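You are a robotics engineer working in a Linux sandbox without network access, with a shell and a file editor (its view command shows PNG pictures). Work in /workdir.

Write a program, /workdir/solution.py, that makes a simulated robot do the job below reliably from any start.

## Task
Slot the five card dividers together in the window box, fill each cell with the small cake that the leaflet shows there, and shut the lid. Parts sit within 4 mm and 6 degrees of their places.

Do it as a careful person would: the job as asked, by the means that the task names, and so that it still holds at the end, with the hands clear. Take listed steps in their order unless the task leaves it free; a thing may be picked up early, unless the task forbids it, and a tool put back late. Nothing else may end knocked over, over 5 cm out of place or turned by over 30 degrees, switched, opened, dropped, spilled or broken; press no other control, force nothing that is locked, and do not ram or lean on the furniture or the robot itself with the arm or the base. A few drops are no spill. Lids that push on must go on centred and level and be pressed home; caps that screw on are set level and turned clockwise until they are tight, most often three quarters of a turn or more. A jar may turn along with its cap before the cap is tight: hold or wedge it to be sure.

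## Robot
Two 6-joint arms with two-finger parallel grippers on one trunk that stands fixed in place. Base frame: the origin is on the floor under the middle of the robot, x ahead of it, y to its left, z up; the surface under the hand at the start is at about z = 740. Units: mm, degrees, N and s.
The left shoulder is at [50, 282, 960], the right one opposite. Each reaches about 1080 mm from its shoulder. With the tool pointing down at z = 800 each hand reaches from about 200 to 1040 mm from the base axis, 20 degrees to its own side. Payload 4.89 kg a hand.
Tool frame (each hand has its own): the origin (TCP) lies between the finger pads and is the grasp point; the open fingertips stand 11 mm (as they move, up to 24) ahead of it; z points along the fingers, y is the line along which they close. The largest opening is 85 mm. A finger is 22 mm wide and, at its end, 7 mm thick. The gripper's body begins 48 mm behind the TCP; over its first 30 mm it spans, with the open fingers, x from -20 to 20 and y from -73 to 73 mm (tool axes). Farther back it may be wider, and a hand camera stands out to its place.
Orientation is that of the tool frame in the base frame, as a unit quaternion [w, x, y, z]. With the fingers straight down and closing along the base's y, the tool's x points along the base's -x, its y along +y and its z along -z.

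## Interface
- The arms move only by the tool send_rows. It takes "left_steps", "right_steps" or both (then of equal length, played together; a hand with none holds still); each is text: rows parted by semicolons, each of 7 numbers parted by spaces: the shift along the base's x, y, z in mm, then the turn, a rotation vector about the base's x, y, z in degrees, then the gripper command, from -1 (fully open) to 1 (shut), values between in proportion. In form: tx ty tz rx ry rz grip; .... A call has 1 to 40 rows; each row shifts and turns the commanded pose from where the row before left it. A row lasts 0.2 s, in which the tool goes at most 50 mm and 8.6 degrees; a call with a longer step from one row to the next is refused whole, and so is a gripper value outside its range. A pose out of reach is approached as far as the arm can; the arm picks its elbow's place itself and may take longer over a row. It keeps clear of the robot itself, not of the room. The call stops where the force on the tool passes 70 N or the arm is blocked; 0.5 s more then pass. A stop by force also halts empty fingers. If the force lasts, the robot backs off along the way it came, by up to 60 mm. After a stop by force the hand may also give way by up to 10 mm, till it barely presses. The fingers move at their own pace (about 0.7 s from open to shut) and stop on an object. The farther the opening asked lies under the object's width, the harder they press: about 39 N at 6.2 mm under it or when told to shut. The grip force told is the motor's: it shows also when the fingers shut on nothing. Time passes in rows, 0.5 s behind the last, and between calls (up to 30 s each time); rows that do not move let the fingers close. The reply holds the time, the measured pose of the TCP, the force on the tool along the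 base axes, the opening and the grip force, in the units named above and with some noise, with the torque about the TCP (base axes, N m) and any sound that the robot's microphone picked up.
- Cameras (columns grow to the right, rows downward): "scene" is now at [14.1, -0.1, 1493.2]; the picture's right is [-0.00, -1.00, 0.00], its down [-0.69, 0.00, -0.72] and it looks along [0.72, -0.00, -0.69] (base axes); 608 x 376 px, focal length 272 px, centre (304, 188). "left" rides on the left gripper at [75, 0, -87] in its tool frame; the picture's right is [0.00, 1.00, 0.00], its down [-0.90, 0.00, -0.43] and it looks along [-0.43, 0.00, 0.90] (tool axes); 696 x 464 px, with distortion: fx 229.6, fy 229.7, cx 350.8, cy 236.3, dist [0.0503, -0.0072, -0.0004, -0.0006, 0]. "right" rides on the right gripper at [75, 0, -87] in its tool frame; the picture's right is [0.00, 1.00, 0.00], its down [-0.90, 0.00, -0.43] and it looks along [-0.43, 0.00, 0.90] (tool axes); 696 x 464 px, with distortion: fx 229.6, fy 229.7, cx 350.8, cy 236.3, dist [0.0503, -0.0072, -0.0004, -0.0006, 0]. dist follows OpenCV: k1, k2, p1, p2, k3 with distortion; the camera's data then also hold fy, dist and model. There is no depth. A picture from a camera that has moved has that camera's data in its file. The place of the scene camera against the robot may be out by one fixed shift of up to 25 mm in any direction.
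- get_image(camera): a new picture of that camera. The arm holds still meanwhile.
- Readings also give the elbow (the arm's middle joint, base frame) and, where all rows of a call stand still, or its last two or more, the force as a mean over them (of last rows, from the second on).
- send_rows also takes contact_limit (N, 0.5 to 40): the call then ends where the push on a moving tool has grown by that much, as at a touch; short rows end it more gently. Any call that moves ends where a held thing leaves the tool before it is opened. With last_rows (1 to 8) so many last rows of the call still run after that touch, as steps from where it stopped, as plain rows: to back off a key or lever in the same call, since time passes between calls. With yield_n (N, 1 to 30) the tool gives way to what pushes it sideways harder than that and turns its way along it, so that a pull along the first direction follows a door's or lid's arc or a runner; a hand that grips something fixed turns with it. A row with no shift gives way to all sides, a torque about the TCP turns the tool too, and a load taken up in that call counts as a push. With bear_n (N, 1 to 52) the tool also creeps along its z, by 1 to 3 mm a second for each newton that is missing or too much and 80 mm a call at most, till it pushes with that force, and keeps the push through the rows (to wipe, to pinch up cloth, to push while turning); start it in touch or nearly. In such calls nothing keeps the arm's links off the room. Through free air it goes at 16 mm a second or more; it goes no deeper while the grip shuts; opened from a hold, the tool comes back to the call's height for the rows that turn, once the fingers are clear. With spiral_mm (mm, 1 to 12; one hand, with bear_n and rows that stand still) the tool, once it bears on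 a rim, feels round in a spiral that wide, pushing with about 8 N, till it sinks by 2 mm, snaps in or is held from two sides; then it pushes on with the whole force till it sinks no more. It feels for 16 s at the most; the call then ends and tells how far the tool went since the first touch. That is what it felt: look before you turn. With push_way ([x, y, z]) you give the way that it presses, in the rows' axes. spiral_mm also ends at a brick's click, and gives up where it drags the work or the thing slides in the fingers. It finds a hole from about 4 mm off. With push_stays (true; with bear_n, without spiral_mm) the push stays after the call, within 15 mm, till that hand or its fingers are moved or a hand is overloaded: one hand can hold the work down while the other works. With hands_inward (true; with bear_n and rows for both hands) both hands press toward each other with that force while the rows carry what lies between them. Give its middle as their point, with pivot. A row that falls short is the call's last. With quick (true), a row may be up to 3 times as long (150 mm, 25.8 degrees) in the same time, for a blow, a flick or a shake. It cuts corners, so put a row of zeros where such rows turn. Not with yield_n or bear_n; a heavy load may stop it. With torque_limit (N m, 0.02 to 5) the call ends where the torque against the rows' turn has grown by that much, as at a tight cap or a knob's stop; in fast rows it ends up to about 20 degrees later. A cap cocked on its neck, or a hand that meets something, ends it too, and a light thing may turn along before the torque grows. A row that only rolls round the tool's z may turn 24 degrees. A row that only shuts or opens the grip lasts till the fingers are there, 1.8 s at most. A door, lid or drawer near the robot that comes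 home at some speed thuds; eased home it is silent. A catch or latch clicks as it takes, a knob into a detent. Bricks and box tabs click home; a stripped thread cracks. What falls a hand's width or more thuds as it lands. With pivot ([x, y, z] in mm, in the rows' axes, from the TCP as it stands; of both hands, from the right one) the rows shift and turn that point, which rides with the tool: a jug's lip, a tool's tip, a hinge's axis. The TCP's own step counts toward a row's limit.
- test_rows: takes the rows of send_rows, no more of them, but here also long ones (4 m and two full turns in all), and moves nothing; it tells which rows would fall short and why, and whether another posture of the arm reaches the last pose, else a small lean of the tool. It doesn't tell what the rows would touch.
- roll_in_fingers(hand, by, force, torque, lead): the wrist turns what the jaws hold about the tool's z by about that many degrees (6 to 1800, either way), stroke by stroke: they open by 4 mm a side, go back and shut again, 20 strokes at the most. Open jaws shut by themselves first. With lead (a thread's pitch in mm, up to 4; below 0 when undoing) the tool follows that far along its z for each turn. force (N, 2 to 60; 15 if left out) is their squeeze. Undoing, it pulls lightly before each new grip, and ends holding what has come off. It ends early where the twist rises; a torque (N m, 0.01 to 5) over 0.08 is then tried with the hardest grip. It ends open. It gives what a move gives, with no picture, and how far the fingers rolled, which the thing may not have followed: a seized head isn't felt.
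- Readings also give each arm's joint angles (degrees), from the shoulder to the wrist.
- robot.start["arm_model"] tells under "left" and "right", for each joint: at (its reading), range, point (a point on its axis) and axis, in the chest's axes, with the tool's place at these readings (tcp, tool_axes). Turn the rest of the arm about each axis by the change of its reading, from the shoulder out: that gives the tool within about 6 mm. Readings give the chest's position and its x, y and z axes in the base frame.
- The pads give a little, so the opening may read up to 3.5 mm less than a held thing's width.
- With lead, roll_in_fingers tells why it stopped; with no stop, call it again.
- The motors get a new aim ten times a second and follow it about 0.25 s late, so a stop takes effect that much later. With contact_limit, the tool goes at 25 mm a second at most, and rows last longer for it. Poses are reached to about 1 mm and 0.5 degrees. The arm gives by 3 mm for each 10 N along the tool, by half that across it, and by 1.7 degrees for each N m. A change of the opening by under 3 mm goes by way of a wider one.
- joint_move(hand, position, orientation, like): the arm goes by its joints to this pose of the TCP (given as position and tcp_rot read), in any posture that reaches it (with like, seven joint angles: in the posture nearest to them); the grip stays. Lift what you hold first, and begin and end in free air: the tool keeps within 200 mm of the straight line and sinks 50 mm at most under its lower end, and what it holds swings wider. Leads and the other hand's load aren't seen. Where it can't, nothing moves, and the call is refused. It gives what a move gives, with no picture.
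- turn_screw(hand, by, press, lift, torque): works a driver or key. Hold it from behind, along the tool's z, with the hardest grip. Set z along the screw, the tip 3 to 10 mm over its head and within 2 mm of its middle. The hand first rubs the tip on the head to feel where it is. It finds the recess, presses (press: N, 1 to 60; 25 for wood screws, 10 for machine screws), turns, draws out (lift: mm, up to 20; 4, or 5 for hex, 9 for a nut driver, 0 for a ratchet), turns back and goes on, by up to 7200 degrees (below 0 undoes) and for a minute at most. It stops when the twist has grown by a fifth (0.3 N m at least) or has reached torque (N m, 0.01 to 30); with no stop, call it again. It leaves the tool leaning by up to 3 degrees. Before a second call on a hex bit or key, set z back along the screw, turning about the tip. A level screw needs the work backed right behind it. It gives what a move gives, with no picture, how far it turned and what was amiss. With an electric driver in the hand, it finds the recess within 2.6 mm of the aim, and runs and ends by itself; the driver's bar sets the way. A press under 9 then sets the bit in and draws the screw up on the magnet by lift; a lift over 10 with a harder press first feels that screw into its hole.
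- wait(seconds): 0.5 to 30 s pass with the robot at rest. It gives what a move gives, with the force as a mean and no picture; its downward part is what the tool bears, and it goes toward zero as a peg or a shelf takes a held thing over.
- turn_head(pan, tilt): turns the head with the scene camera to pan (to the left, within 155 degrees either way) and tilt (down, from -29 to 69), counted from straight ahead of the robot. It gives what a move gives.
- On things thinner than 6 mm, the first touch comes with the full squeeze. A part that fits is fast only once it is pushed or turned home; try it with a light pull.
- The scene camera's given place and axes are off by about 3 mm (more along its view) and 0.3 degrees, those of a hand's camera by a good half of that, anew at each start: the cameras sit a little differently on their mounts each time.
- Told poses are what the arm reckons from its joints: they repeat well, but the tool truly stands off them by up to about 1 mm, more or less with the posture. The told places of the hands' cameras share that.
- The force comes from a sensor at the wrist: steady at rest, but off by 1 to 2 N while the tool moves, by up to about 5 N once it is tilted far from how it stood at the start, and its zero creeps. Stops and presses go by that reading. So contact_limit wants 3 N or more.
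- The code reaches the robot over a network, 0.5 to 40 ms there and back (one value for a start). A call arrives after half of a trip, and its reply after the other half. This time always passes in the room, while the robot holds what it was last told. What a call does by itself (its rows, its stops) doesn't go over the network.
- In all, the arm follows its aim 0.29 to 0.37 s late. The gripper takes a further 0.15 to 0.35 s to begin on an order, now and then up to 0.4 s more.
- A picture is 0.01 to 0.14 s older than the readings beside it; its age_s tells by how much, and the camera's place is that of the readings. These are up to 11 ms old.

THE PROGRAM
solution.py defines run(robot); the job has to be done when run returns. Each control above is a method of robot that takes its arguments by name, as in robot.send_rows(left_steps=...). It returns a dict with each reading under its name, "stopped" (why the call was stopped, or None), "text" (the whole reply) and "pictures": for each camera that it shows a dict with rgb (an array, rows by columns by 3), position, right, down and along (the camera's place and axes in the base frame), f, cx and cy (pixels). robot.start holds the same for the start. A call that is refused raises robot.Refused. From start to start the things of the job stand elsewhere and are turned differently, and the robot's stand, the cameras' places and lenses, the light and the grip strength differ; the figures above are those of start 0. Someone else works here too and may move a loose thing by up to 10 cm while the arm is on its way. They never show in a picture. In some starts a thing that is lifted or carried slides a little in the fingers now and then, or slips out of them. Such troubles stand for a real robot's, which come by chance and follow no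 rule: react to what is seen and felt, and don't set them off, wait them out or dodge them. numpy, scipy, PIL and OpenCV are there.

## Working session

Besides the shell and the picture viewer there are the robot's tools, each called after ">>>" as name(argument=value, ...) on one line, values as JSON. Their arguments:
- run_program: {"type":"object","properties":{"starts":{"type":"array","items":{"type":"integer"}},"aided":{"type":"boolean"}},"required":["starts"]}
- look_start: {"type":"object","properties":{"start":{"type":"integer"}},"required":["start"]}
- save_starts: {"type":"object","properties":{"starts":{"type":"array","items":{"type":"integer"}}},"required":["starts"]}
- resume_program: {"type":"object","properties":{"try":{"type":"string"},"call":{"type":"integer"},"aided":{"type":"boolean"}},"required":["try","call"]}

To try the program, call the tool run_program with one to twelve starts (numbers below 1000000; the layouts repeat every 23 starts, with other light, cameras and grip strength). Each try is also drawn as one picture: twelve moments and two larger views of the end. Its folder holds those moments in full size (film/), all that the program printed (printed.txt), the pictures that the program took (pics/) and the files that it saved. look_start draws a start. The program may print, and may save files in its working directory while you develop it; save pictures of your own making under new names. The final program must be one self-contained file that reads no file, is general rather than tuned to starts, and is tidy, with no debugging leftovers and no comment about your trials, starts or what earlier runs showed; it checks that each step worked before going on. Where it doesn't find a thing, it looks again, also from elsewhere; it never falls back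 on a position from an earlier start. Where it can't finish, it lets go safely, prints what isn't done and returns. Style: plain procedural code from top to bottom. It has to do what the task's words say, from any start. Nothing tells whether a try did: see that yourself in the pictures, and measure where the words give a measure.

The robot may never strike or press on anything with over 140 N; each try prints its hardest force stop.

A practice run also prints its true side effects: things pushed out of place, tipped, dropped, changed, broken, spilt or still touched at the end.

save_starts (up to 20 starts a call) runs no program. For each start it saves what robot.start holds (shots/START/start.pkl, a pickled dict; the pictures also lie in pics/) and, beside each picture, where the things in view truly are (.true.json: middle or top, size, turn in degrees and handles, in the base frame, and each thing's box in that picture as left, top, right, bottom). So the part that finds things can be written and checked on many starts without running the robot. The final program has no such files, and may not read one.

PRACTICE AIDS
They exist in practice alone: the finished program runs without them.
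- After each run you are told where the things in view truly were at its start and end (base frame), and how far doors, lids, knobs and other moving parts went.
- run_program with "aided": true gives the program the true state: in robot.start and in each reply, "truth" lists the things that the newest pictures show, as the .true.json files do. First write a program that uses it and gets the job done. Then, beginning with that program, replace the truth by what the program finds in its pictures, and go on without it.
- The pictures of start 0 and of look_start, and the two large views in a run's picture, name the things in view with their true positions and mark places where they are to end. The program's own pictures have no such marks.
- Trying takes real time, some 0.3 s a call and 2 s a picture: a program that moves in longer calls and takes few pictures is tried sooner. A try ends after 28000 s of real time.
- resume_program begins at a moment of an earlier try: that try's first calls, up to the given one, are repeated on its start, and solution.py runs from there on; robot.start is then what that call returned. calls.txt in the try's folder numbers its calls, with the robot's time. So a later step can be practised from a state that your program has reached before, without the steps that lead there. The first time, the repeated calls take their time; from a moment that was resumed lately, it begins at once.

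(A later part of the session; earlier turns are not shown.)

>>> run_program(starts=[248,249,250,251,252,253,254,255,256,257,258,259])

```text
start 248: the program ran to its end; ended at 896 s after 594 calls; force stops 0; side effects: none; picture: runs/064_start248/film.png
truly, at the start (base frame, mm): window box middle [894.0, 96.0, 775.0], turned 148.0 degrees; long divider middle [777.0, -109.0, 766.0], turned 0.0 degrees; short divider middle [702.0, -146.0, 766.0], turned 0.0 degrees; short divider middle [702.0, -184.0, 766.0], turned 0.0 degrees; short divider middle [701.0, -222.0, 766.0], turned 0.0 degrees; short divider middle [701.0, -260.0, 766.0], turned 0.0 degrees; steamed cake middle [830.0, 467.0, 759.0], turned -76.0 degrees; steamed cake middle [642.0, 105.0, 771.0], turned -95.0 degrees; sesame ball middle [839.0, -317.0, 759.0], turned 31.0 degrees; sesame ball middle [694.0, 250.0, 771.0], turned -86.0 degrees; coconut cake middle [625.0, 37.0, 771.0], turned 56.0 degrees; coconut cake middle [642.0, -62.0, 771.0], turned -103.0 degrees; chocolate cake middle [671.0, 463.0, 764.0], turned 139.0 degrees; chocolate cake middle [828.0, 402.0, 771.0], turned 1.0 degrees; yam cake middle [919.0, -271.0, 771.0], turned 43.0 degrees; yam cake middle [700.0, -307.0, 759.0], turned 164.0 degrees
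truly, at the end (base frame, mm): window box middle [808.0, 82.0, 775.0], turned -92.0 degrees; long divider middle [807.0, 82.0, 769.0], turned 88.0 degrees; short divider middle [810.0, 172.0, 769.0], turned -2.0 degrees; short divider middle [808.0, 112.0, 769.0], turned -3.0 degrees; short divider middle [806.0, 52.0, 769.0], turned -3.0 degrees; short divider middle [804.0, -8.0, 769.0], turned -3.0 degrees; steamed cake middle [842.0, 200.0, 774.0], turned -81.0 degrees; steamed cake middle [781.0, 203.0, 774.0], turned -81.0 degrees; sesame ball middle [778.0, 143.0, 774.0], turned 32.0 degrees; sesame ball middle [840.0, 141.0, 774.0], turned -103.0 degrees; coconut cake middle [838.0, 80.0, 774.0], turned 54.0 degrees; coconut cake middle [778.0, 81.0, 774.0], turned -104.0 degrees; chocolate cake middle [774.0, 23.0, 774.0], turned 137.0 degrees; chocolate cake middle [836.0, 21.0, 774.0], turned -1.0 degrees; yam cake middle [835.0, -39.0, 774.0], turned 41.0 degrees; yam cake middle [772.0, -35.0, 774.0], turned 144.0 degrees
Trouble: a cake is not where it was

start 249: the program ran to its end; ended at 1029 s after 659 calls; force stops 0; side effects: none; picture: runs/064_start249/film.png
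truly, at the start (base frame, mm): window box middle [839.0, 100.0, 775.0], turned -4.0 degrees; long divider middle [788.0, -110.0, 766.0], turned 0.0 degrees; short divider middle [713.0, -148.0, 766.0], turned 0.0 degrees; short divider middle [713.0, -186.0, 766.0], turned 0.0 degrees; short divider middle [713.0, -224.0, 766.0], turned 0.0 degrees; short divider middle [713.0, -262.0, 766.0], turned 0.0 degrees; steamed cake middle [701.0, 303.0, 771.0], turned -10.0 degrees; steamed cake middle [917.0, 460.0, 759.0], turned -1.0 degrees; sesame ball middle [784.0, -348.0, 759.0], turned 157.0 degrees; sesame ball middle [804.0, 427.0, 771.0], turned -42.0 degrees; coconut cake middle [947.0, 388.0, 771.0], turned -32.0 degrees; coconut cake middle [908.0, -152.0, 771.0], turned 96.0 degrees; chocolate cake middle [733.0, 461.0, 759.0], turned 89.0 degrees; chocolate cake middle [786.0, -17.0, 771.0], turned 83.0 degrees; yam cake middle [979.0, -282.0, 759.0], turned -72.0 degrees; yam cake middle [983.0, -129.0, 759.0], turned 39.0 degrees
truly, at the end (base frame, mm): window box middle [755.0, 94.0, 775.0], turned -83.0 degrees; long divider middle [755.0, 95.0, 769.0], turned -83.0 degrees; short divider middle [745.0, 184.0, 769.0], turned 7.0 degrees; short divider middle [752.0, 124.0, 769.0], turned 6.0 degrees; short divider middle [759.0, 64.0, 769.0], turned 6.0 degrees; short divider middle [765.0, 5.0, 769.0], turned 7.0 degrees; steamed cake middle [711.0, 209.0, 774.0], turned -4.0 degrees; steamed cake middle [772.0, 216.0, 774.0], turned 6.0 degrees; sesame ball middle [779.0, 157.0, 774.0], turned 163.0 degrees; sesame ball middle [716.0, 150.0, 774.0], turned -34.0 degrees; coconut cake middle [724.0, 92.0, 774.0], turned -27.0 degrees; coconut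 cake middle [787.0, 97.0, 774.0], turned 108.0 degrees; chocolate cake middle [731.0, 32.0, 774.0], turned 95.0 degrees; chocolate cake middle [793.0, 39.0, 774.0], turned 88.0 degrees; yam cake middle [800.0, -22.0, 774.0], turned -67.0 degrees; yam cake middle [738.0, -27.0, 774.0], turned -26.0 degrees
Trouble: the right hand was stopped: stopped in row 8 (right hand): the held thing left the tool; the commanded pose is now the measured one
Trouble: the right hand was stopped: stopped in row 3 (right hand): the held thing left the tool; the commanded pose is now the measured one

start 250: the program ran to its end; ended at 1022 s after 684 calls; force stops 0; side effects: none; picture: runs/064_start250/film.png
truly, at the start (base frame, mm): window box middle [826.0, -68.0, 775.0], turned -130.0 degrees; long divider middle [788.0, -260.0, 766.0], turned 0.0 degrees; short divider middle [713.0, -298.0, 766.0], turned 0.0 degrees; short divider middle [713.0, -336.0, 766.0], turned 0.0 degrees; short divider middle [713.0, -374.0, 766.0], turned 0.0 degrees; short divider middle [713.0, -412.0, 766.0], turned 0.0 degrees; steamed cake middle [778.0, 365.0, 759.0], turned 84.0 degrees; steamed cake middle [679.0, 181.0, 771.0], turned -52.0 degrees; sesame ball middle [872.0, -475.0, 759.0], turned -19.0 degrees; sesame ball middle [712.0, 278.0, 771.0], turned 173.0 degrees; coconut cake middle [905.0, 356.0, 759.0], turned 171.0 degrees; coconut cake middle [673.0, -501.0, 759.0], turned -64.0 degrees; chocolate cake middle [911.0, 220.0, 771.0], turned 14.0 degrees; chocolate cake middle [637.0, 310.0, 764.0], turned 85.0 degrees; yam cake middle [787.0, -504.0, 759.0], turned 24.0 degrees; yam cake middle [985.0, -325.0, 759.0], turned -154.0 degrees
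truly, at the end (base frame, mm): window box middle [799.0, -58.0, 775.0], turned -90.0 degrees; long divider middle [799.0, -59.0, 769.0], turned 90.0 degrees; short divider middle [799.0, 31.0, 769.0], turned 0.0 degrees; short divider middle [799.0, -28.0, 769.0], turned 0.0 degrees; short divider middle [799.0, -89.0, 769.0], turned 0.0 degrees; short divider middle [799.0, -148.0, 769.0], turned 0.0 degrees; steamed cake middle [830.0, 61.0, 774.0], turned -156.0 degrees; steamed cake middle [767.0, 59.0, 774.0], turned -55.0 degrees; sesame ball middle [767.0, 1.0, 774.0], turned -18.0 degrees; sesame ball middle [830.0, 2.0, 774.0], turned 171.0 degrees; coconut cake middle [830.0, -58.0, 774.0], turned 167.0 degrees; coconut cake middle [768.0, -60.0, 774.0], turned -64.0 degrees; chocolate cake middle [768.0, -117.0, 774.0], turned 12.0 degrees; chocolate cake middle [831.0, -119.0, 774.0], turned 84.0 degrees; yam cake middle [831.0, -179.0, 774.0], turned 24.0 degrees; yam cake middle [768.0, -179.0, 774.0], turned 101.0 degrees
Trouble: a cake is not where it was

start 251: the program ran to its end; ended at 790 s after 531 calls; force stops 0; side effects: none; picture: runs/064_start251/film.png
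truly, at the start (base frame, mm): window box middle [899.0, -49.0, 775.0], turned 84.0 degrees; long divider middle [788.0, -260.0, 766.0], turned 0.0 degrees; short divider middle [713.0, -298.0, 766.0], turned 0.0 degrees; short divider middle [713.0, -336.0, 766.0], turned 0.0 degrees; short divider middle [713.0, -374.0, 766.0], turned 0.0 degrees; short divider middle [713.0, -412.0, 766.0], turned 0.0 degrees; steamed cake middle [677.0, 185.0, 771.0], turned 32.0 degrees; steamed cake middle [777.0, 316.0, 759.0], turned 125.0 degrees; sesame ball middle [897.0, -307.0, 771.0], turned 28.0 degrees; sesame ball middle [939.0, 237.0, 771.0], turned 67.0 degrees; coconut cake middle [736.0, 84.0, 771.0], turned -114.0 degrees; coconut cake middle [698.0, -125.0, 771.0], turned 33.0 degrees; chocolate cake middle [653.0, 78.0, 771.0], turned 138.0 degrees; chocolate cake middle [638.0, -43.0, 771.0], turned -39.0 degrees; yam cake middle [696.0, -506.0, 759.0], turned -67.0 degrees; yam cake middle [918.0, -372.0, 771.0], turned -173.0 degrees
truly, at the end (base frame, mm): window box middle [826.0, -74.0, 775.0], turned -76.0 degrees; long divider middle [826.0, -74.0, 769.0], turned -76.0 degrees; short divider middle [804.0, 13.0, 769.0], turned 14.0 degrees; short divider middle [819.0, -45.0, 769.0], turned 15.0 degrees; short divider middle [833.0, -103.0, 769.0], turned 14.0 degrees; short divider middle [848.0, -161.0, 769.0], turned 14.0 degrees; steamed cake middle [767.0, 35.0, 774.0], turned 30.0 degrees; steamed cake middle [826.0, 51.0, 774.0], turned 123.0 degrees; sesame ball middle [780.0, -23.0, 774.0], turned 55.0 degrees; sesame ball middle [841.0, -8.0, 774.0], turned 66.0 degrees; coconut cake middle [797.0, -82.0, 774.0], turned -115.0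 degrees; coconut cake middle [857.0, -67.0, 774.0], turned 33.0 degrees; chocolate cake middle [812.0, -140.0, 774.0], turned 139.0 degrees; chocolate cake middle [872.0, -124.0, 774.0], turned -38.0 degrees; yam cake middle [825.0, -196.0, 774.0], turned -64.0 degrees; yam cake middle [886.0, -184.0, 774.0], turned -175.0 degrees

start 252: the program ran to its end; ended at 1064 s after 660 calls; force stops 0; side effects: none; picture: runs/064_start252/film.png
truly, at the start (base frame, mm): window box middle [928.0, -168.0, 775.0], turned 180.0 degrees; long divider middle [788.0, -260.0, 766.0], turned 0.0 degrees; short divider middle [713.0, -298.0, 766.0], turned 0.0 degrees; short divider middle [713.0, -336.0, 766.0], turned 0.0 degrees; short divider middle [713.0, -374.0, 766.0], turned 0.0 degrees; short divider middle [713.0, -412.0, 766.0], turned 0.0 degrees; steamed cake middle [868.0, 234.0, 771.0], turned 32.0 degrees; steamed cake middle [885.0, -60.0, 771.0], turned -98.0 degrees; sesame ball middle [816.0, -408.0, 771.0], turned -81.0 degrees; sesame ball middle [701.0, 310.0, 759.0], turned 91.0 degrees; coconut cake middle [741.0, -27.0, 771.0], turned -154.0 degrees; coconut cake middle [792.0, -492.0, 759.0], turned -46.0 degrees; chocolate cake middle [974.0, 163.0, 759.0], turned -97.0 degrees; chocolate cake middle [824.0, -37.0, 771.0], turned 172.0 degrees; yam cake middle [703.0, -461.0, 759.0], turned -179.0 degrees; yam cake middle [654.0, -106.0, 771.0], turned -179.0 degrees
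truly, at the end (base frame, mm): window box middle [793.0, -24.0, 775.0], turned -99.0 degrees; long divider middle [793.0, -24.0, 769.0], turned 81.0 degrees; short divider middle [808.0, 66.0, 769.0], turned -9.0 degrees; short divider middle [798.0, 6.0, 769.0], turned -9.0 degrees; short divider middle [788.0, -53.0, 769.0], turned -9.0 degrees; short divider middle [778.0, -112.0, 769.0], turned -9.0 degrees; steamed cake middle [843.0, 90.0, 774.0], turned 37.0 degrees; steamed cake middle [782.0, 99.0, 774.0], turned -90.0 degrees; sesame ball middle [834.0, 30.0, 774.0], turned -73.0 degrees; sesame ball middle [771.0, 41.0, 774.0], turned 97.0 degrees; coconut cake middle [824.0, -29.0, 774.0], turned -148.0 degrees; coconut cake middle [762.0, -19.0, 774.0], turned -40.0 degrees; chocolate cake middle [752.0, -78.0, 774.0], turned -92.0 degrees; chocolate cake middle [814.0, -87.0, 774.0], turned 175.0 degrees; yam cake middle [742.0, -136.0, 774.0], turned 159.0 degrees; yam cake middle [804.0, -148.0, 774.0], turned -176.0 degrees
Trouble: a cake is not where it was

start 253: the program ran to its end; ended at 1113 s after 717 calls; force stops 0; side effects: none; picture: runs/064_start253/film.png
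truly, at the start (base frame, mm): window box middle [835.0, 80.0, 775.0], turned 94.0 degrees; long divider middle [774.0, -108.0, 766.0], turned 0.0 degrees; short divider middle [699.0, -146.0, 766.0], turned 0.0 degrees; short divider middle [698.0, -184.0, 766.0], turned 0.0 degrees; short divider middle [698.0, -222.0, 766.0], turned 0.0 degrees; short divider middle [698.0, -260.0, 766.0], turned 0.0 degrees; steamed cake middle [888.0, 464.0, 759.0], turned 85.0 degrees; steamed cake middle [777.0, 373.0, 771.0], turned 27.0 degrees; sesame ball middle [899.0, -212.0, 771.0], turned 158.0 degrees; sesame ball middle [686.0, 217.0, 771.0], turned 58.0 degrees; coconut cake middle [1004.0, 360.0, 759.0], turned -13.0 degrees; coconut cake middle [716.0, -309.0, 759.0], turned -138.0 degrees; chocolate cake middle [703.0, 115.0, 771.0], turned -119.0 degrees; chocolate cake middle [701.0, 389.0, 771.0], turned -12.0 degrees; yam cake middle [686.0, -43.0, 771.0], turned 151.0 degrees; yam cake middle [844.0, -349.0, 759.0], turned -87.0 degrees
truly, at the end (base frame, mm): window box middle [771.0, 80.0, 775.0], turned -76.0 degrees; long divider middle [771.0, 80.0, 769.0], turned -76.0 degrees; short divider middle [749.0, 167.0, 769.0], turned 14.0 degrees; short divider middle [764.0, 109.0, 769.0], turned 14.0 degrees; short divider middle [778.0, 51.0, 769.0], turned 14.0 degrees; short divider middle [794.0, -8.0, 769.0], turned 14.0 degrees; steamed cake middle [712.0, 188.0, 774.0], turned 85.0 degrees; steamed cake middle [770.0, 202.0, 774.0], turned 26.0 degrees; sesame ball middle [786.0, 147.0, 774.0], turned 157.0 degrees; sesame ball middle [726.0, 132.0, 774.0], turned 55.0 degrees; coconut cake middle [802.0, 87.0, 774.0], turned -134.0 degrees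; coconut cake middle [741.0, 73.0, 774.0], turned 175.0 degrees; chocolate cake middle [756.0, 14.0, 774.0], turned -160.0 degrees; chocolate cake middle [815.0, 29.0, 774.0], turned -12.0 degrees; yam cake middle [770.0, -45.0, 774.0], turned 150.0 degrees; yam cake middle [831.0, -29.0, 774.0], turned -88.0 degrees
Trouble: a cake is not where it was

start 254: the program ran to its end; ended at 3319 s after 2153 calls; force stops 0; side effects: none; picture: runs/064_start254/film.png
truly, at the start (base frame, mm): window box middle [795.0, 72.0, 775.0], turned 1.0 degrees; long divider middle [788.0, -60.0, 766.0], turned 0.0 degrees; short divider middle [713.0, -98.0, 766.0], turned 0.0 degrees; short divider middle [713.0, -136.0, 766.0], turned 0.0 degrees; short divider middle [713.0, -174.0, 766.0], turned 0.0 degrees; short divider middle [713.0, -212.0, 766.0], turned 0.0 degrees; steamed cake middle [653.0, 317.0, 771.0], turned -24.0 degrees; steamed cake middle [740.0, 215.0, 771.0], turned 43.0 degrees; sesame ball middle [939.0, -168.0, 771.0], turned 11.0 degrees; sesame ball middle [972.0, 413.0, 759.0], turned -47.0 degrees; coconut cake middle [724.0, 350.0, 771.0], turned -66.0 degrees; coconut cake middle [836.0, -306.0, 759.0], turned 156.0 degrees; chocolate cake middle [920.0, 339.0, 771.0], turned 86.0 degrees; chocolate cake middle [655.0, 249.0, 771.0], turned -103.0 degrees; yam cake middle [764.0, -260.0, 759.0], turned -40.0 degrees; yam cake middle [913.0, -304.0, 759.0], turned -76.0 degrees
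truly, at the end (base frame, mm): window box middle [772.0, 144.0, 775.0], turned -87.0 degrees; long divider middle [772.0, 144.0, 769.0], turned -87.0 degrees; short divider middle [767.0, 234.0, 769.0], turned 3.0 degrees; short divider middle [770.0, 174.0, 769.0], turned 2.0 degrees; short divider middle [773.0, 114.0, 769.0], turned 2.0 degrees; short divider middle [776.0, 54.0, 769.0], turned 2.0 degrees; steamed cake middle [736.0, 263.0, 774.0], turned -22.0 degrees; steamed cake middle [797.0, 267.0, 774.0], turned 45.0 degrees; sesame ball middle [799.0, 205.0, 774.0], turned -8.0 degrees; sesame ball middle [737.0, 203.0, 774.0], turned 35.0 degrees; coconut cake middle [802.0, 146.0, 774.0], turned -65.0 degrees; coconut cake middle [741.0, 142.0, 774.0], turned 158.0 degrees; chocolate cake middle [744.0, 82.0, 774.0], turned -100.0 degrees; chocolate cake middle [804.0, 85.0, 774.0], turned -99.0 degrees; yam cake middle [747.0, 23.0, 774.0], turned -54.0 degrees; yam cake middle [808.0, 23.0, 774.0], turned 37.0 degrees
Trouble: the right hand was stopped: stopped in row 3 (right hand): the held thing left the tool; the commanded pose is now the measured one
Trouble: the left hand was stopped: stopped in row 10 (left hand): the held thing left the tool; the commanded pose is now the measured one
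Trouble: the left hand was stopped: stopped in row 16 (left hand): the held thing left the tool; the commanded pose is now the measured one
Trouble: no sesame cake can be brought to its cell
Trouble: the left hand was stopped: stopped in row 10 (left hand): the held thing left the tool; the commanded pose is now the measured one
Trouble: no hand reaches into the box
Trouble: the lid does not shut
Trouble: the lid does not shut
Trouble: the lid does not shut
Trouble: the lid does not shut
Trouble: the lid does not shut
Trouble: the lid does not shut
Given up: the lid does not shut. Not done: 0 dividers, 0 cakes and the lid.

start 255: the program ran to its end; ended at 912 s after 576 calls; force stops 0; side effects: none; picture: runs/064_start255/film.png
truly, at the start (base frame, mm): window box middle [834.0, -54.0, 775.0], turned 164.0 degrees; long divider middle [779.0, -206.0, 766.0], turned 0.0 degrees; short divider middle [704.0, -243.0, 766.0], turned 0.0 degrees; short divider middle [704.0, -281.0, 766.0], turned 0.0 degrees; short divider middle [703.0, -319.0, 766.0], turned 0.0 degrees; short divider middle [703.0, -357.0, 766.0], turned 0.0 degrees; steamed cake middle [943.0, 336.0, 771.0], turned 118.0 degrees; steamed cake middle [818.0, 279.0, 771.0], turned -158.0 degrees; sesame ball middle [889.0, -289.0, 771.0], turned -82.0 degrees; sesame ball middle [902.0, 243.0, 771.0], turned -131.0 degrees; coconut cake middle [712.0, 227.0, 771.0], turned 37.0 degrees; coconut cake middle [772.0, -422.0, 759.0], turned 24.0 degrees; chocolate cake middle [757.0, 132.0, 771.0], turned -8.0 degrees; chocolate cake middle [667.0, 93.0, 771.0], turned -68.0 degrees; yam cake middle [992.0, -293.0, 759.0], turned -46.0 degrees; yam cake middle [927.0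, -424.0, 759.0], turned 164.0 degrees
truly, at the end (base frame, mm): window box middle [820.0, -20.0, 775.0], turned -107.0 degrees; long divider middle [820.0, -20.0, 769.0], turned 73.0 degrees; short divider middle [845.0, 66.0, 769.0], turned -16.0 degrees; short divider middle [828.0, 9.0, 769.0], turned -16.0 degrees; short divider middle [811.0, -49.0, 769.0], turned -17.0 degrees; short divider middle [794.0, -106.0, 769.0], turned -17.0 degrees; steamed cake middle [883.0, 85.0, 774.0], turned 116.0 degrees; steamed cake middle [824.0, 104.0, 774.0], turned -161.0 degrees; sesame ball middle [868.0, 28.0, 774.0], turned -81.0 degrees; sesame ball middle [807.0, 46.0, 774.0], turned -132.0 degrees; coconut cake middle [791.0, -11.0, 774.0], turned 34.0 degrees; coconut cake middle [849.0, -28.0, 774.0], turned 24.0 degrees; chocolate cake middle [773.0, -68.0, 774.0], turned -11.0 degrees; chocolate cake middle [833.0, -86.0, 774.0], turned -69.0 degrees; yam cake middle [754.0, -125.0, 774.0], turned 163.0 degrees; yam cake middle [814.0, -145.0, 774.0], turned 162.0 degrees
Trouble: the cake does not go down into its cell

start 256: the program ran to its end; ended at 1104 s after 685 calls; force stops 0; side effects: none; picture: runs/064_start256/film.png
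truly, at the start (base frame, mm): window box middle [840.0, -5.0, 775.0], turned -93.0 degrees; long divider middle [788.0, -210.0, 766.0], turned 0.0 degrees; short divider middle [713.0, -248.0, 766.0], turned 0.0 degrees; short divider middle [713.0, -286.0, 766.0], turned 0.0 degrees; short divider middle [713.0, -324.0, 766.0], turned 0.0 degrees; short divider middle [713.0, -362.0, 766.0], turned 0.0 degrees; steamed cake middle [685.0, 225.0, 771.0], turned 98.0 degrees; steamed cake middle [686.0, 154.0, 771.0], turned 170.0 degrees; sesame ball middle [974.0, -270.0, 759.0], turned -90.0 degrees; sesame ball middle [716.0, 71.0, 771.0], turned 33.0 degrees; coconut cake middle [657.0, 364.0, 759.0], turned -69.0 degrees; coconut cake middle [660.0, -61.0, 771.0], turned -111.0 degrees; chocolate cake middle [844.0, 293.0, 771.0], turned -16.0 degrees; chocolate cake middle [944.0, 249.0, 771.0], turned -148.0 degrees; yam cake middle [991.0, -369.0, 759.0], turned 108.0 degrees; yam cake middle [677.0, -422.0, 759.0], turned 6.0 degrees
truly, at the end (base frame, mm): window box middle [816.0, 25.0, 775.0], turned -103.0 degrees; long divider middle [817.0, 26.0, 769.0], turned 77.0 degrees; short divider middle [836.0, 113.0, 769.0], turned -13.0 degrees; short divider middle [823.0, 55.0, 769.0], turned -13.0 degrees; short divider middle [810.0, -4.0, 769.0], turned -13.0 degrees; short divider middle [796.0, -62.0, 769.0], turned -11.0 degrees; steamed cake middle [812.0, 148.0, 774.0], turned 101.0 degrees; steamed cake middle [873.0, 134.0, 774.0], turned 173.0 degrees; sesame ball middle [797.0, 92.0, 774.0], turned -87.0 degrees; sesame ball middle [857.0, 76.0, 774.0], turned 38.0 degrees; coconut cake middle [786.0, 32.0, 774.0], turned -67.0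 degrees; coconut cake middle [847.0, 18.0, 774.0], turned -107.0 degrees; chocolate cake middle [833.0, -41.0, 774.0], turned -10.0 degrees; chocolate cake middle [771.0, -26.0, 774.0], turned -144.0 degrees; yam cake middle [759.0, -85.0, 774.0], turned -8.0 degrees; yam cake middle [819.0, -100.0, 774.0], turned 8.0 degrees
Trouble: a cake is not where it was
Trouble: the right hand was stopped: stopped in row 26 (right hand): the held thing left the tool; the commanded pose is now the measured one

start 257: the program ran to its end; ended at 944 s after 626 calls; force stops 0; side effects: none; picture: runs/064_start257/film.png
truly, at the start (base frame, mm): window box middle [866.0, -70.0, 775.0], turned -90.0 degrees; long divider middle [788.0, -260.0, 766.0], turned 0.0 degrees; short divider middle [713.0, -298.0, 766.0], turned 0.0 degrees; short divider middle [713.0, -336.0, 766.0], turned 0.0 degrees; short divider middle [713.0, -374.0, 766.0], turned 0.0 degrees; short divider middle [713.0, -412.0, 766.0], turned 0.0 degrees; steamed cake middle [640.0, 98.0, 771.0], turned -146.0 degrees; steamed cake middle [756.0, 72.0, 771.0], turned -11.0 degrees; sesame ball middle [718.0, -487.0, 759.0], turned -157.0 degrees; sesame ball middle [748.0, 324.0, 759.0], turned -33.0 degrees; coconut cake middle [740.0, -21.0, 771.0], turned -29.0 degrees; coconut cake middle [755.0, -90.0, 771.0], turned -18.0 degrees; chocolate cake middle [911.0, 262.0, 771.0], turned -174.0 degrees; chocolate cake middle [915.0, 201.0, 771.0], turned 83.0 degrees; yam cake middle [982.0, -454.0, 759.0], turned -53.0 degrees; yam cake middle [817.0, -379.0, 771.0], turned -42.0 degrees
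truly, at the end (base frame, mm): window box middle [780.0, 3.0, 775.0], turned -89.0 degrees; long divider middle [780.0, 3.0, 769.0], turned -89.0 degrees; short divider middle [779.0, 93.0, 769.0], turned 1.0 degrees; short divider middle [780.0, 33.0, 769.0], turned 1.0 degrees; short divider middle [780.0, -27.0, 769.0], turned 1.0 degrees; short divider middle [781.0, -87.0, 769.0], turned 0.0 degrees; steamed cake middle [748.0, 124.0, 774.0], turned -147.0 degrees; steamed cake middle [809.0, 122.0, 774.0], turned -11.0 degrees; sesame ball middle [748.0, 62.0, 774.0], turned -156.0 degrees; sesame ball middle [809.0, 64.0, 774.0], turned -33.0 degrees; coconut cake middle [810.0, 4.0, 774.0], turned -29.0 degrees; coconut cake middle [749.0, 4.0, 774.0], turned -15.0 degrees; chocolate cake middle [812.0, -56.0, 774.0], turned -127.0 degrees; chocolate cake middle [750.0, -56.0, 774.0], turned 83.0 degrees; yam cake middle [812.0, -116.0, 774.0], turned -56.0 degrees; yam cake middle [749.0, -116.0, 774.0], turned -40.0 degrees

start 258: the program ran to its end; ended at 1111 s after 692 calls; force stops 0; side effects: none; picture: runs/064_start258/film.png
truly, at the start (base frame, mm): window box middle [893.0, 76.0, 775.0], turned 1.0 degrees; long divider middle [888.0, -160.0, 766.0], turned 0.0 degrees; short divider middle [813.0, -198.0, 766.0], turned 0.0 degrees; short divider middle [813.0, -236.0, 766.0], turned 0.0 degrees; short divider middle [813.0, -274.0, 766.0], turned 0.0 degrees; short divider middle [813.0, -312.0, 766.0], turned 0.0 degrees; steamed cake middle [754.0, 331.0, 771.0], turned -13.0 degrees; steamed cake middle [928.0, 423.0, 759.0], turned -84.0 degrees; sesame ball middle [923.0, -402.0, 759.0], turned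 110.0 degrees; sesame ball middle [1014.0, 470.0, 761.0], turned 63.0 degrees; coconut cake middle [734.0, 410.0, 764.0], turned -108.0 degrees; coconut cake middle [806.0, -361.0, 759.0], turned -118.0 degrees; chocolate cake middle [808.0, 210.0, 771.0], turned 67.0 degrees; chocolate cake middle [961.0, 316.0, 771.0], turned 24.0 degrees; yam cake middle [912.0, -297.0, 771.0], turned -178.0 degrees; yam cake middle [862.0, -35.0, 771.0], turned 109.0 degrees
truly, at the end (base frame, mm): window box middle [793.0, 43.0, 775.0], turned -77.0 degrees; long divider middle [793.0, 43.0, 769.0], turned -77.0 degrees; short divider middle [773.0, 131.0, 769.0], turned 13.0 degrees; short divider middle [786.0, 72.0, 769.0], turned 13.0 degrees; short divider middle [800.0, 13.0, 769.0], turned 13.0 degrees; short divider middle [813.0, -45.0, 769.0], turned 13.0 degrees; steamed cake middle [737.0, 153.0, 774.0], turned -16.0 degrees; steamed cake middle [796.0, 166.0, 774.0], turned -88.0 degrees; sesame ball middle [811.0, 109.0, 774.0], turned 107.0 degrees; sesame ball middle [748.0, 94.0, 774.0], turned -10.0 degrees; coconut cake middle [824.0, 50.0, 774.0], turned -108.0 degrees; coconut cake middle [763.0, 35.0, 774.0], turned -166.0 degrees; chocolate cake middle [836.0, -9.0, 774.0], turned 54.0 degrees; chocolate cake middle [776.0, -23.0, 774.0], turned 22.0 degrees; yam cake middle [849.0, -67.0, 774.0], turned -178.0 degrees; yam cake middle [790.0, -79.0, 774.0], turned 108.0 degrees
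truly, parts that move: window box lid turns from 0 (shut) to 125 (open) degrees: 125.7 at the start, 125.7 to 127.6 on the way, 127.6 at the end; door turns from 0 (shut) to 100 (open) degrees: 0 at the start, 0 to 0 on the way, 0 at the end
Trouble: a cake is not where it was

start 259: the program ran to its end; ended at 1038 s after 653 calls; force stops 0; side effects: none; picture: runs/064_start259/film.png
truly, at the start (base frame, mm): window box middle [917.0, -137.0, 775.0], turned 175.0 degrees; long divider middle [788.0, -260.0, 766.0], turned 0.0 degrees; short divider middle [713.0, -298.0, 766.0], turned 0.0 degrees; short divider middle [713.0, -336.0, 766.0], turned 0.0 degrees; short divider middle [713.0, -374.0, 766.0], turned 0.0 degrees; short divider middle [713.0, -412.0, 766.0], turned 0.0 degrees; steamed cake middle [715.0, -57.0, 771.0], turned 170.0 degrees; steamed cake middle [638.0, 250.0, 771.0], turned 156.0 degrees; sesame ball middle [918.0, -351.0, 771.0], turned -78.0 degrees; sesame ball middle [1020.0, 199.0, 759.0], turned -97.0 degrees; coconut cake middle [851.0, 217.0, 771.0], turned 60.0 degrees; coconut cake middle [674.0, -146.0, 771.0], turned 73.0 degrees; chocolate cake middle [867.0, 362.0, 759.0], turned -98.0 degrees; chocolate cake middle [756.0, 259.0, 771.0], turned 82.0 degrees; yam cake middle [649.0, -465.0, 759.0], turned 134.0 degrees; yam cake middle [785.0, -22.0, 771.0], turned 105.0 degrees
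truly, at the end (base frame, mm): window box middle [815.0, -28.0, 775.0], turned -75.0 degrees; long divider middle [814.0, -28.0, 769.0], turned -75.0 degrees; short divider middle [791.0, 58.0, 769.0], turned 15.0 degrees; short divider middle [806.0, 1.0, 769.0], turned 15.0 degrees; short divider middle [822.0, -57.0, 769.0], turned 15.0 degrees; short divider middle [838.0, -115.0, 769.0], turned 15.0 degrees; steamed cake middle [753.0, 80.0, 774.0], turned 170.0 degrees; steamed cake middle [813.0, 95.0, 774.0], turned 158.0 degrees; sesame ball middle [827.0, 38.0, 774.0], turned -81.0 degrees; sesame ball middle [768.0, 20.0, 774.0], turned -34.0 degrees; coconut cake middle [784.0, -37.0, 774.0], turned 78.0 degrees; coconut cake middle [845.0, -20.0, 774.0], turned 75.0 degrees; chocolate cake middle [859.0, -77.0, 774.0], turned 58.0 degrees; chocolate cake middle [800.0, -94.0, 774.0], turned 79.0 degrees; yam cake middle [816.0, -152.0, 774.0], turned 138.0 degrees; yam cake middle [877.0, -135.0, 774.0], turned 105.0 degrees
```

```bash
cd /workdir; cat dev/ends.py; python3 dev/ends.py 064; cat runs/064_start254/printed.txt; ls runs/064_start254 runs/064_start254/film; ls runs/064_start254/pics | wc -l
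```

```text
# montage of the last-but-one hand picture of each try of a run
import sys,glob,os
sys.path.insert(0,'/workdir/dev')
from vt import *
ims=[]
for d in sorted(glob.glob('/workdir/runs/%s_*'%sys.argv[1])):
    F=sorted([f for f in glob.glob(d+'/pics/*.png') if 'scene' not in f],key=lambda x:int(os.path.basename(x).split('_')[0]))
    im=load(F[-2])['rgb'][70:290,150:550].copy()
    cv2.putText(im,d.split('start')[1],(4,18),0,0.6,(255,255,0),2); ims.append(im)
save(stack(ims,3))
Trouble: the right hand was stopped: stopped in row 3 (right hand): the held thing left the tool; the commanded pose is now the measured one
Trouble: the left hand was stopped: stopped in row 10 (left hand): the held thing left the tool; the commanded pose is now the measured one
Trouble: the left hand was stopped: stopped in row 16 (left hand): the held thing left the tool; the commanded pose is now the measured one
Trouble: no sesame cake can be brought to its cell
Trouble: the left hand was stopped: stopped in row 10 (left hand): the held thing left the tool; the commanded pose is now the measured one
Trouble: no hand reaches into the box
Trouble: the lid does not shut
Trouble: the lid does not shut
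Trouble: the lid does not shut
Trouble: the lid does not shut
Trouble: the lid does not shut
Trouble: the lid does not shut
Given up: the lid does not shut. Not done: 0 dividers, 0 cakes and the lid.
runs/064_start254:
calls.txt
film
film.png
pics
printed.txt
solution.py

runs/064_start254/film:
00_0s.png
01_81s.png
02_171s.png
03_278s.png
04_535s.png
05_833s.png
06_1145s.png
07_1576s.png
08_2151s.png
09_2511s.png
10_2934s.png
11_3319s.png
876
```

View /workdir/pics/a.png

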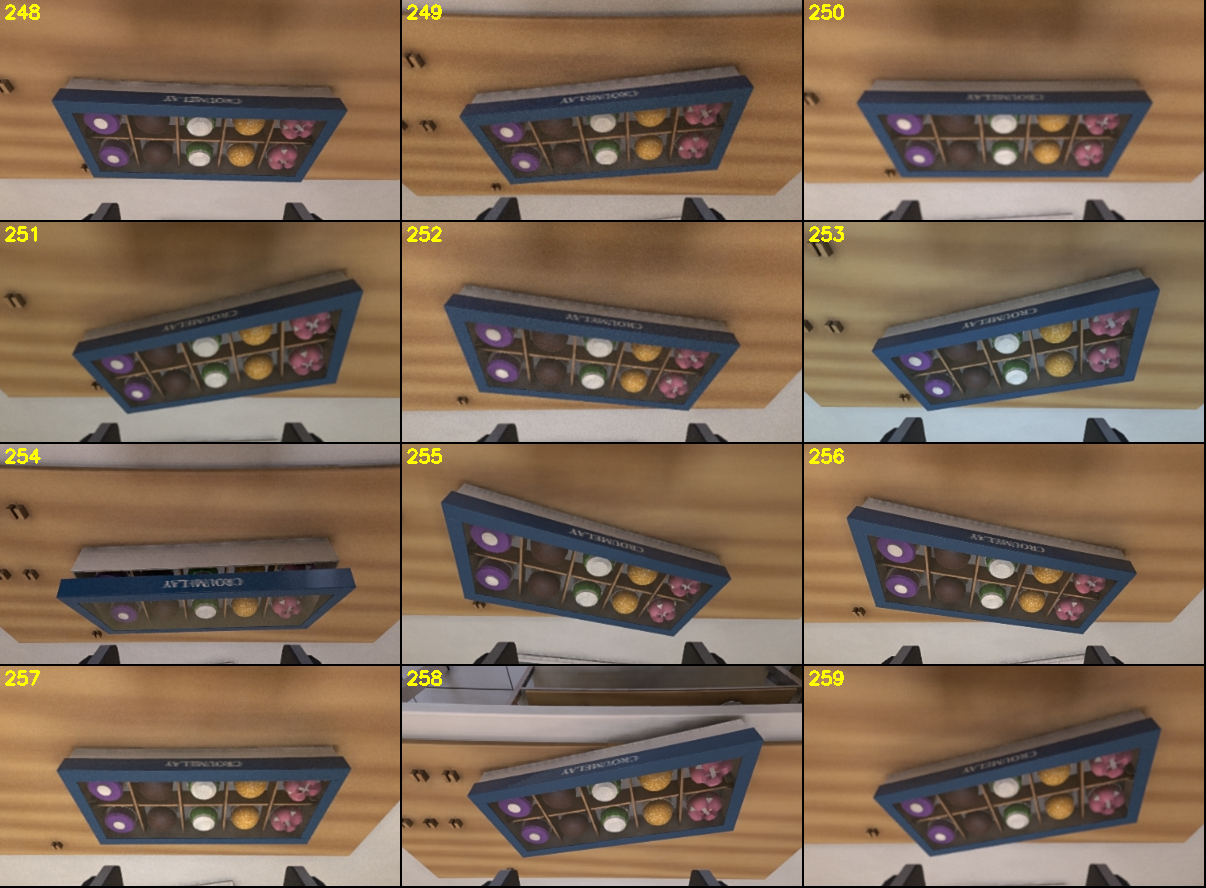

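View /workdir/runs/064_start254/film.png

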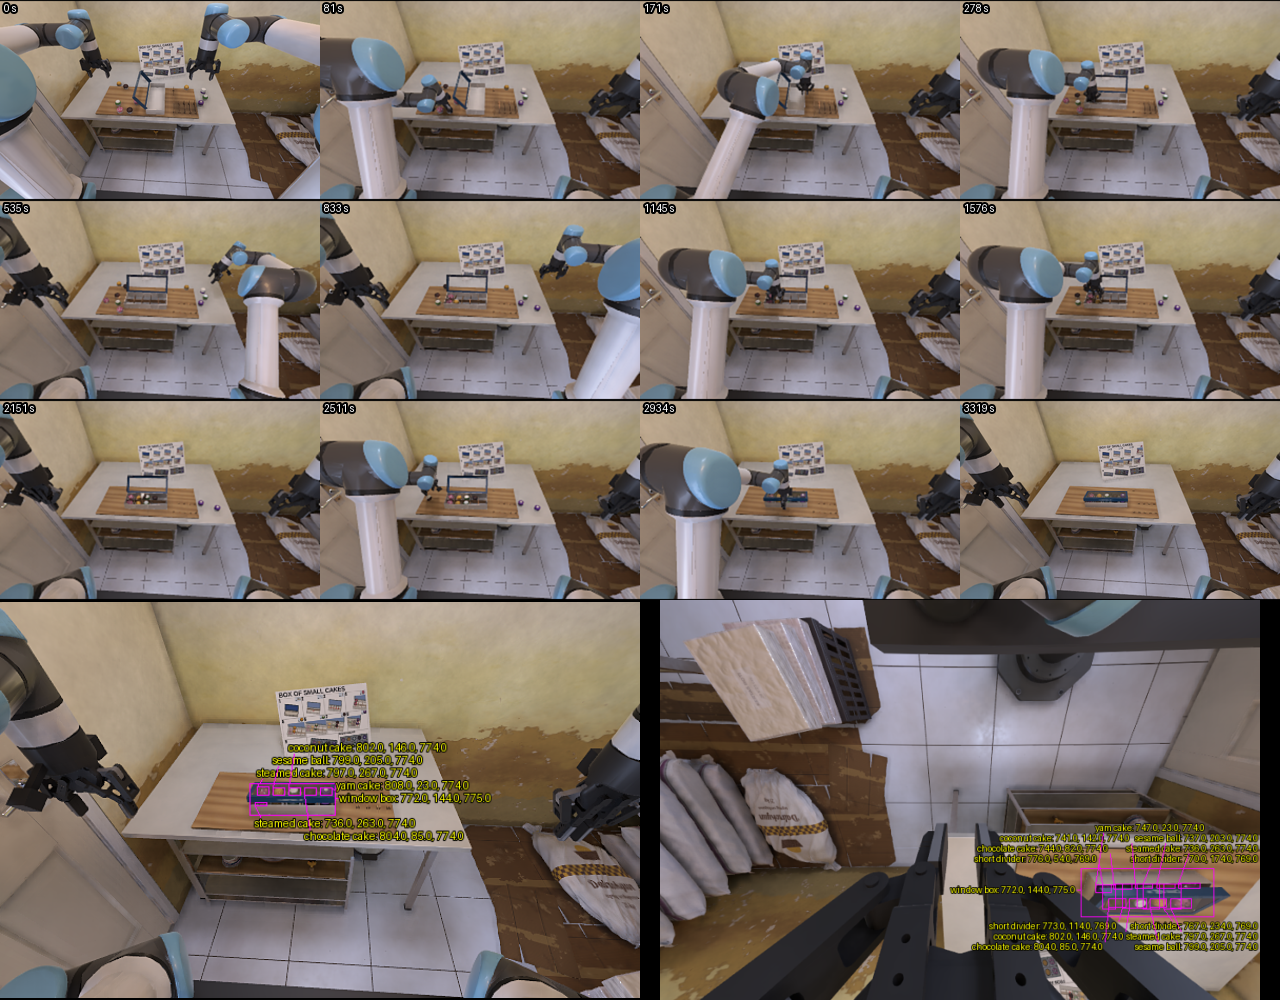

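```bash
cd /workdir; wc -l runs/064_start254/calls.txt; tail -60 runs/064_start254/calls.txt | cut -c1-260; ls runs/064_start254/pics | grep png | sort -n | tail -70 | tr '\n' ' '
```

```text
2153 runs/064_start254/calls.txt
2094 3210.0 s send_rows
2095 3213.7 s send_rows
2096 3214.6 s send_rows
2097 3214.6 s get_image
2098 3216.7 s send_rows
2099 3217.5 s send_rows
2100 3217.6 s get_image
2101 3221.3 s send_rows
2102 3222.1 s send_rows
2103 3222.2 s get_image
2104 3223.1 s send_rows
2105 3224.0 s send_rows
2106 3225.8 s send_rows
2107 3227.4 s send_rows
2108 3234.3 s send_rows
2109 3238.6 s send_rows
2110 3240.3 s send_rows
2111 3241.6 s send_rows
2112 3245.2 s send_rows
2113 3246.1 s send_rows
2114 3246.1 s get_image
2115 3248.2 s send_rows
2116 3249.1 s send_rows
2117 3249.1 s get_image
2118 3252.8 s send_rows
2119 3253.7 s send_rows
2120 3253.7 s get_image
2121 3255.6 s send_rows
2122 3257.2 s send_rows
2123 3264.1 s send_rows
2124 3268.4 s send_rows
2125 3270.0 s send_rows
2126 3271.3 s send_rows
2127 3275.0 s send_rows
2128 3275.9 s send_rows
2129 3275.9 s get_image
2130 3278.0 s send_rows
2131 3278.9 s send_rows
2132 3278.9 s get_image
2133 3282.6 s send_rows
2134 3283.7 s send_rows
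2135 3284.5 s send_rows
2136 3284.6 s get_image
2137 3286.4 s send_rows
2138 3288.1 s send_rows
2139 3294.9 s send_rows
2140 3299.2 s send_rows
2141 3300.9 s send_rows
2142 3302.2 s send_rows
2143 3305.8 s send_rows
2144 3306.7 s send_rows
2145 3306.7 s get_image
2146 3308.8 s send_rows
2147 3309.7 s send_rows
2148 3309.7 s get_image
2149 3313.4 s send_rows
2150 3314.3 s send_rows
2151 3314.3 s get_image
2152 3315.3 s send_rows
2153 3319.0 s send_rows
1879_right.png 1887_right.png 1894_right.png 1898_left.png 1901_left.png 1904_left.png 1907_left.png 1910_left.png 1913_left.png 1924_left.png 1927_left.png 1930_left.png 1933_left.png 1936_left.png 1939_left.png 1942_left.png 1953_left.png 1956_left.png 1959_left.png 1968_left.png 1971_left.png 1974_left.png 1983_left.png 1986_left.png 1989_left.png 2000_left.png 2003_left.png 2006_left.png 2015_left.png 2018_left.png 2021_left.png 2031_left.png 2034_left.png 2037_left.png 2048_left.png 2051_left.png 2054_left.png 2063_left.png 2066_left.png 2069_left.png 2078_left.png 2081_left.png 2084_left.png 2095_left.png 2098_left.png 2101_left.png 2111_left.png 2114_left.png 2117_left.png 2126_left.png 2129_left.png 2133_left.png 2144_left.png 2147_left.png 2150_left.png 2159_left.png 2162_left.png 2165_left.png 2174_left.png 2177_left.png 2180_left.png 2191_left.png 2194_left.png 2197_left.png 2207_left.png 2210_left.png 2214_left.png 2223_left.png 2226_left.png 2229_left.png 
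```

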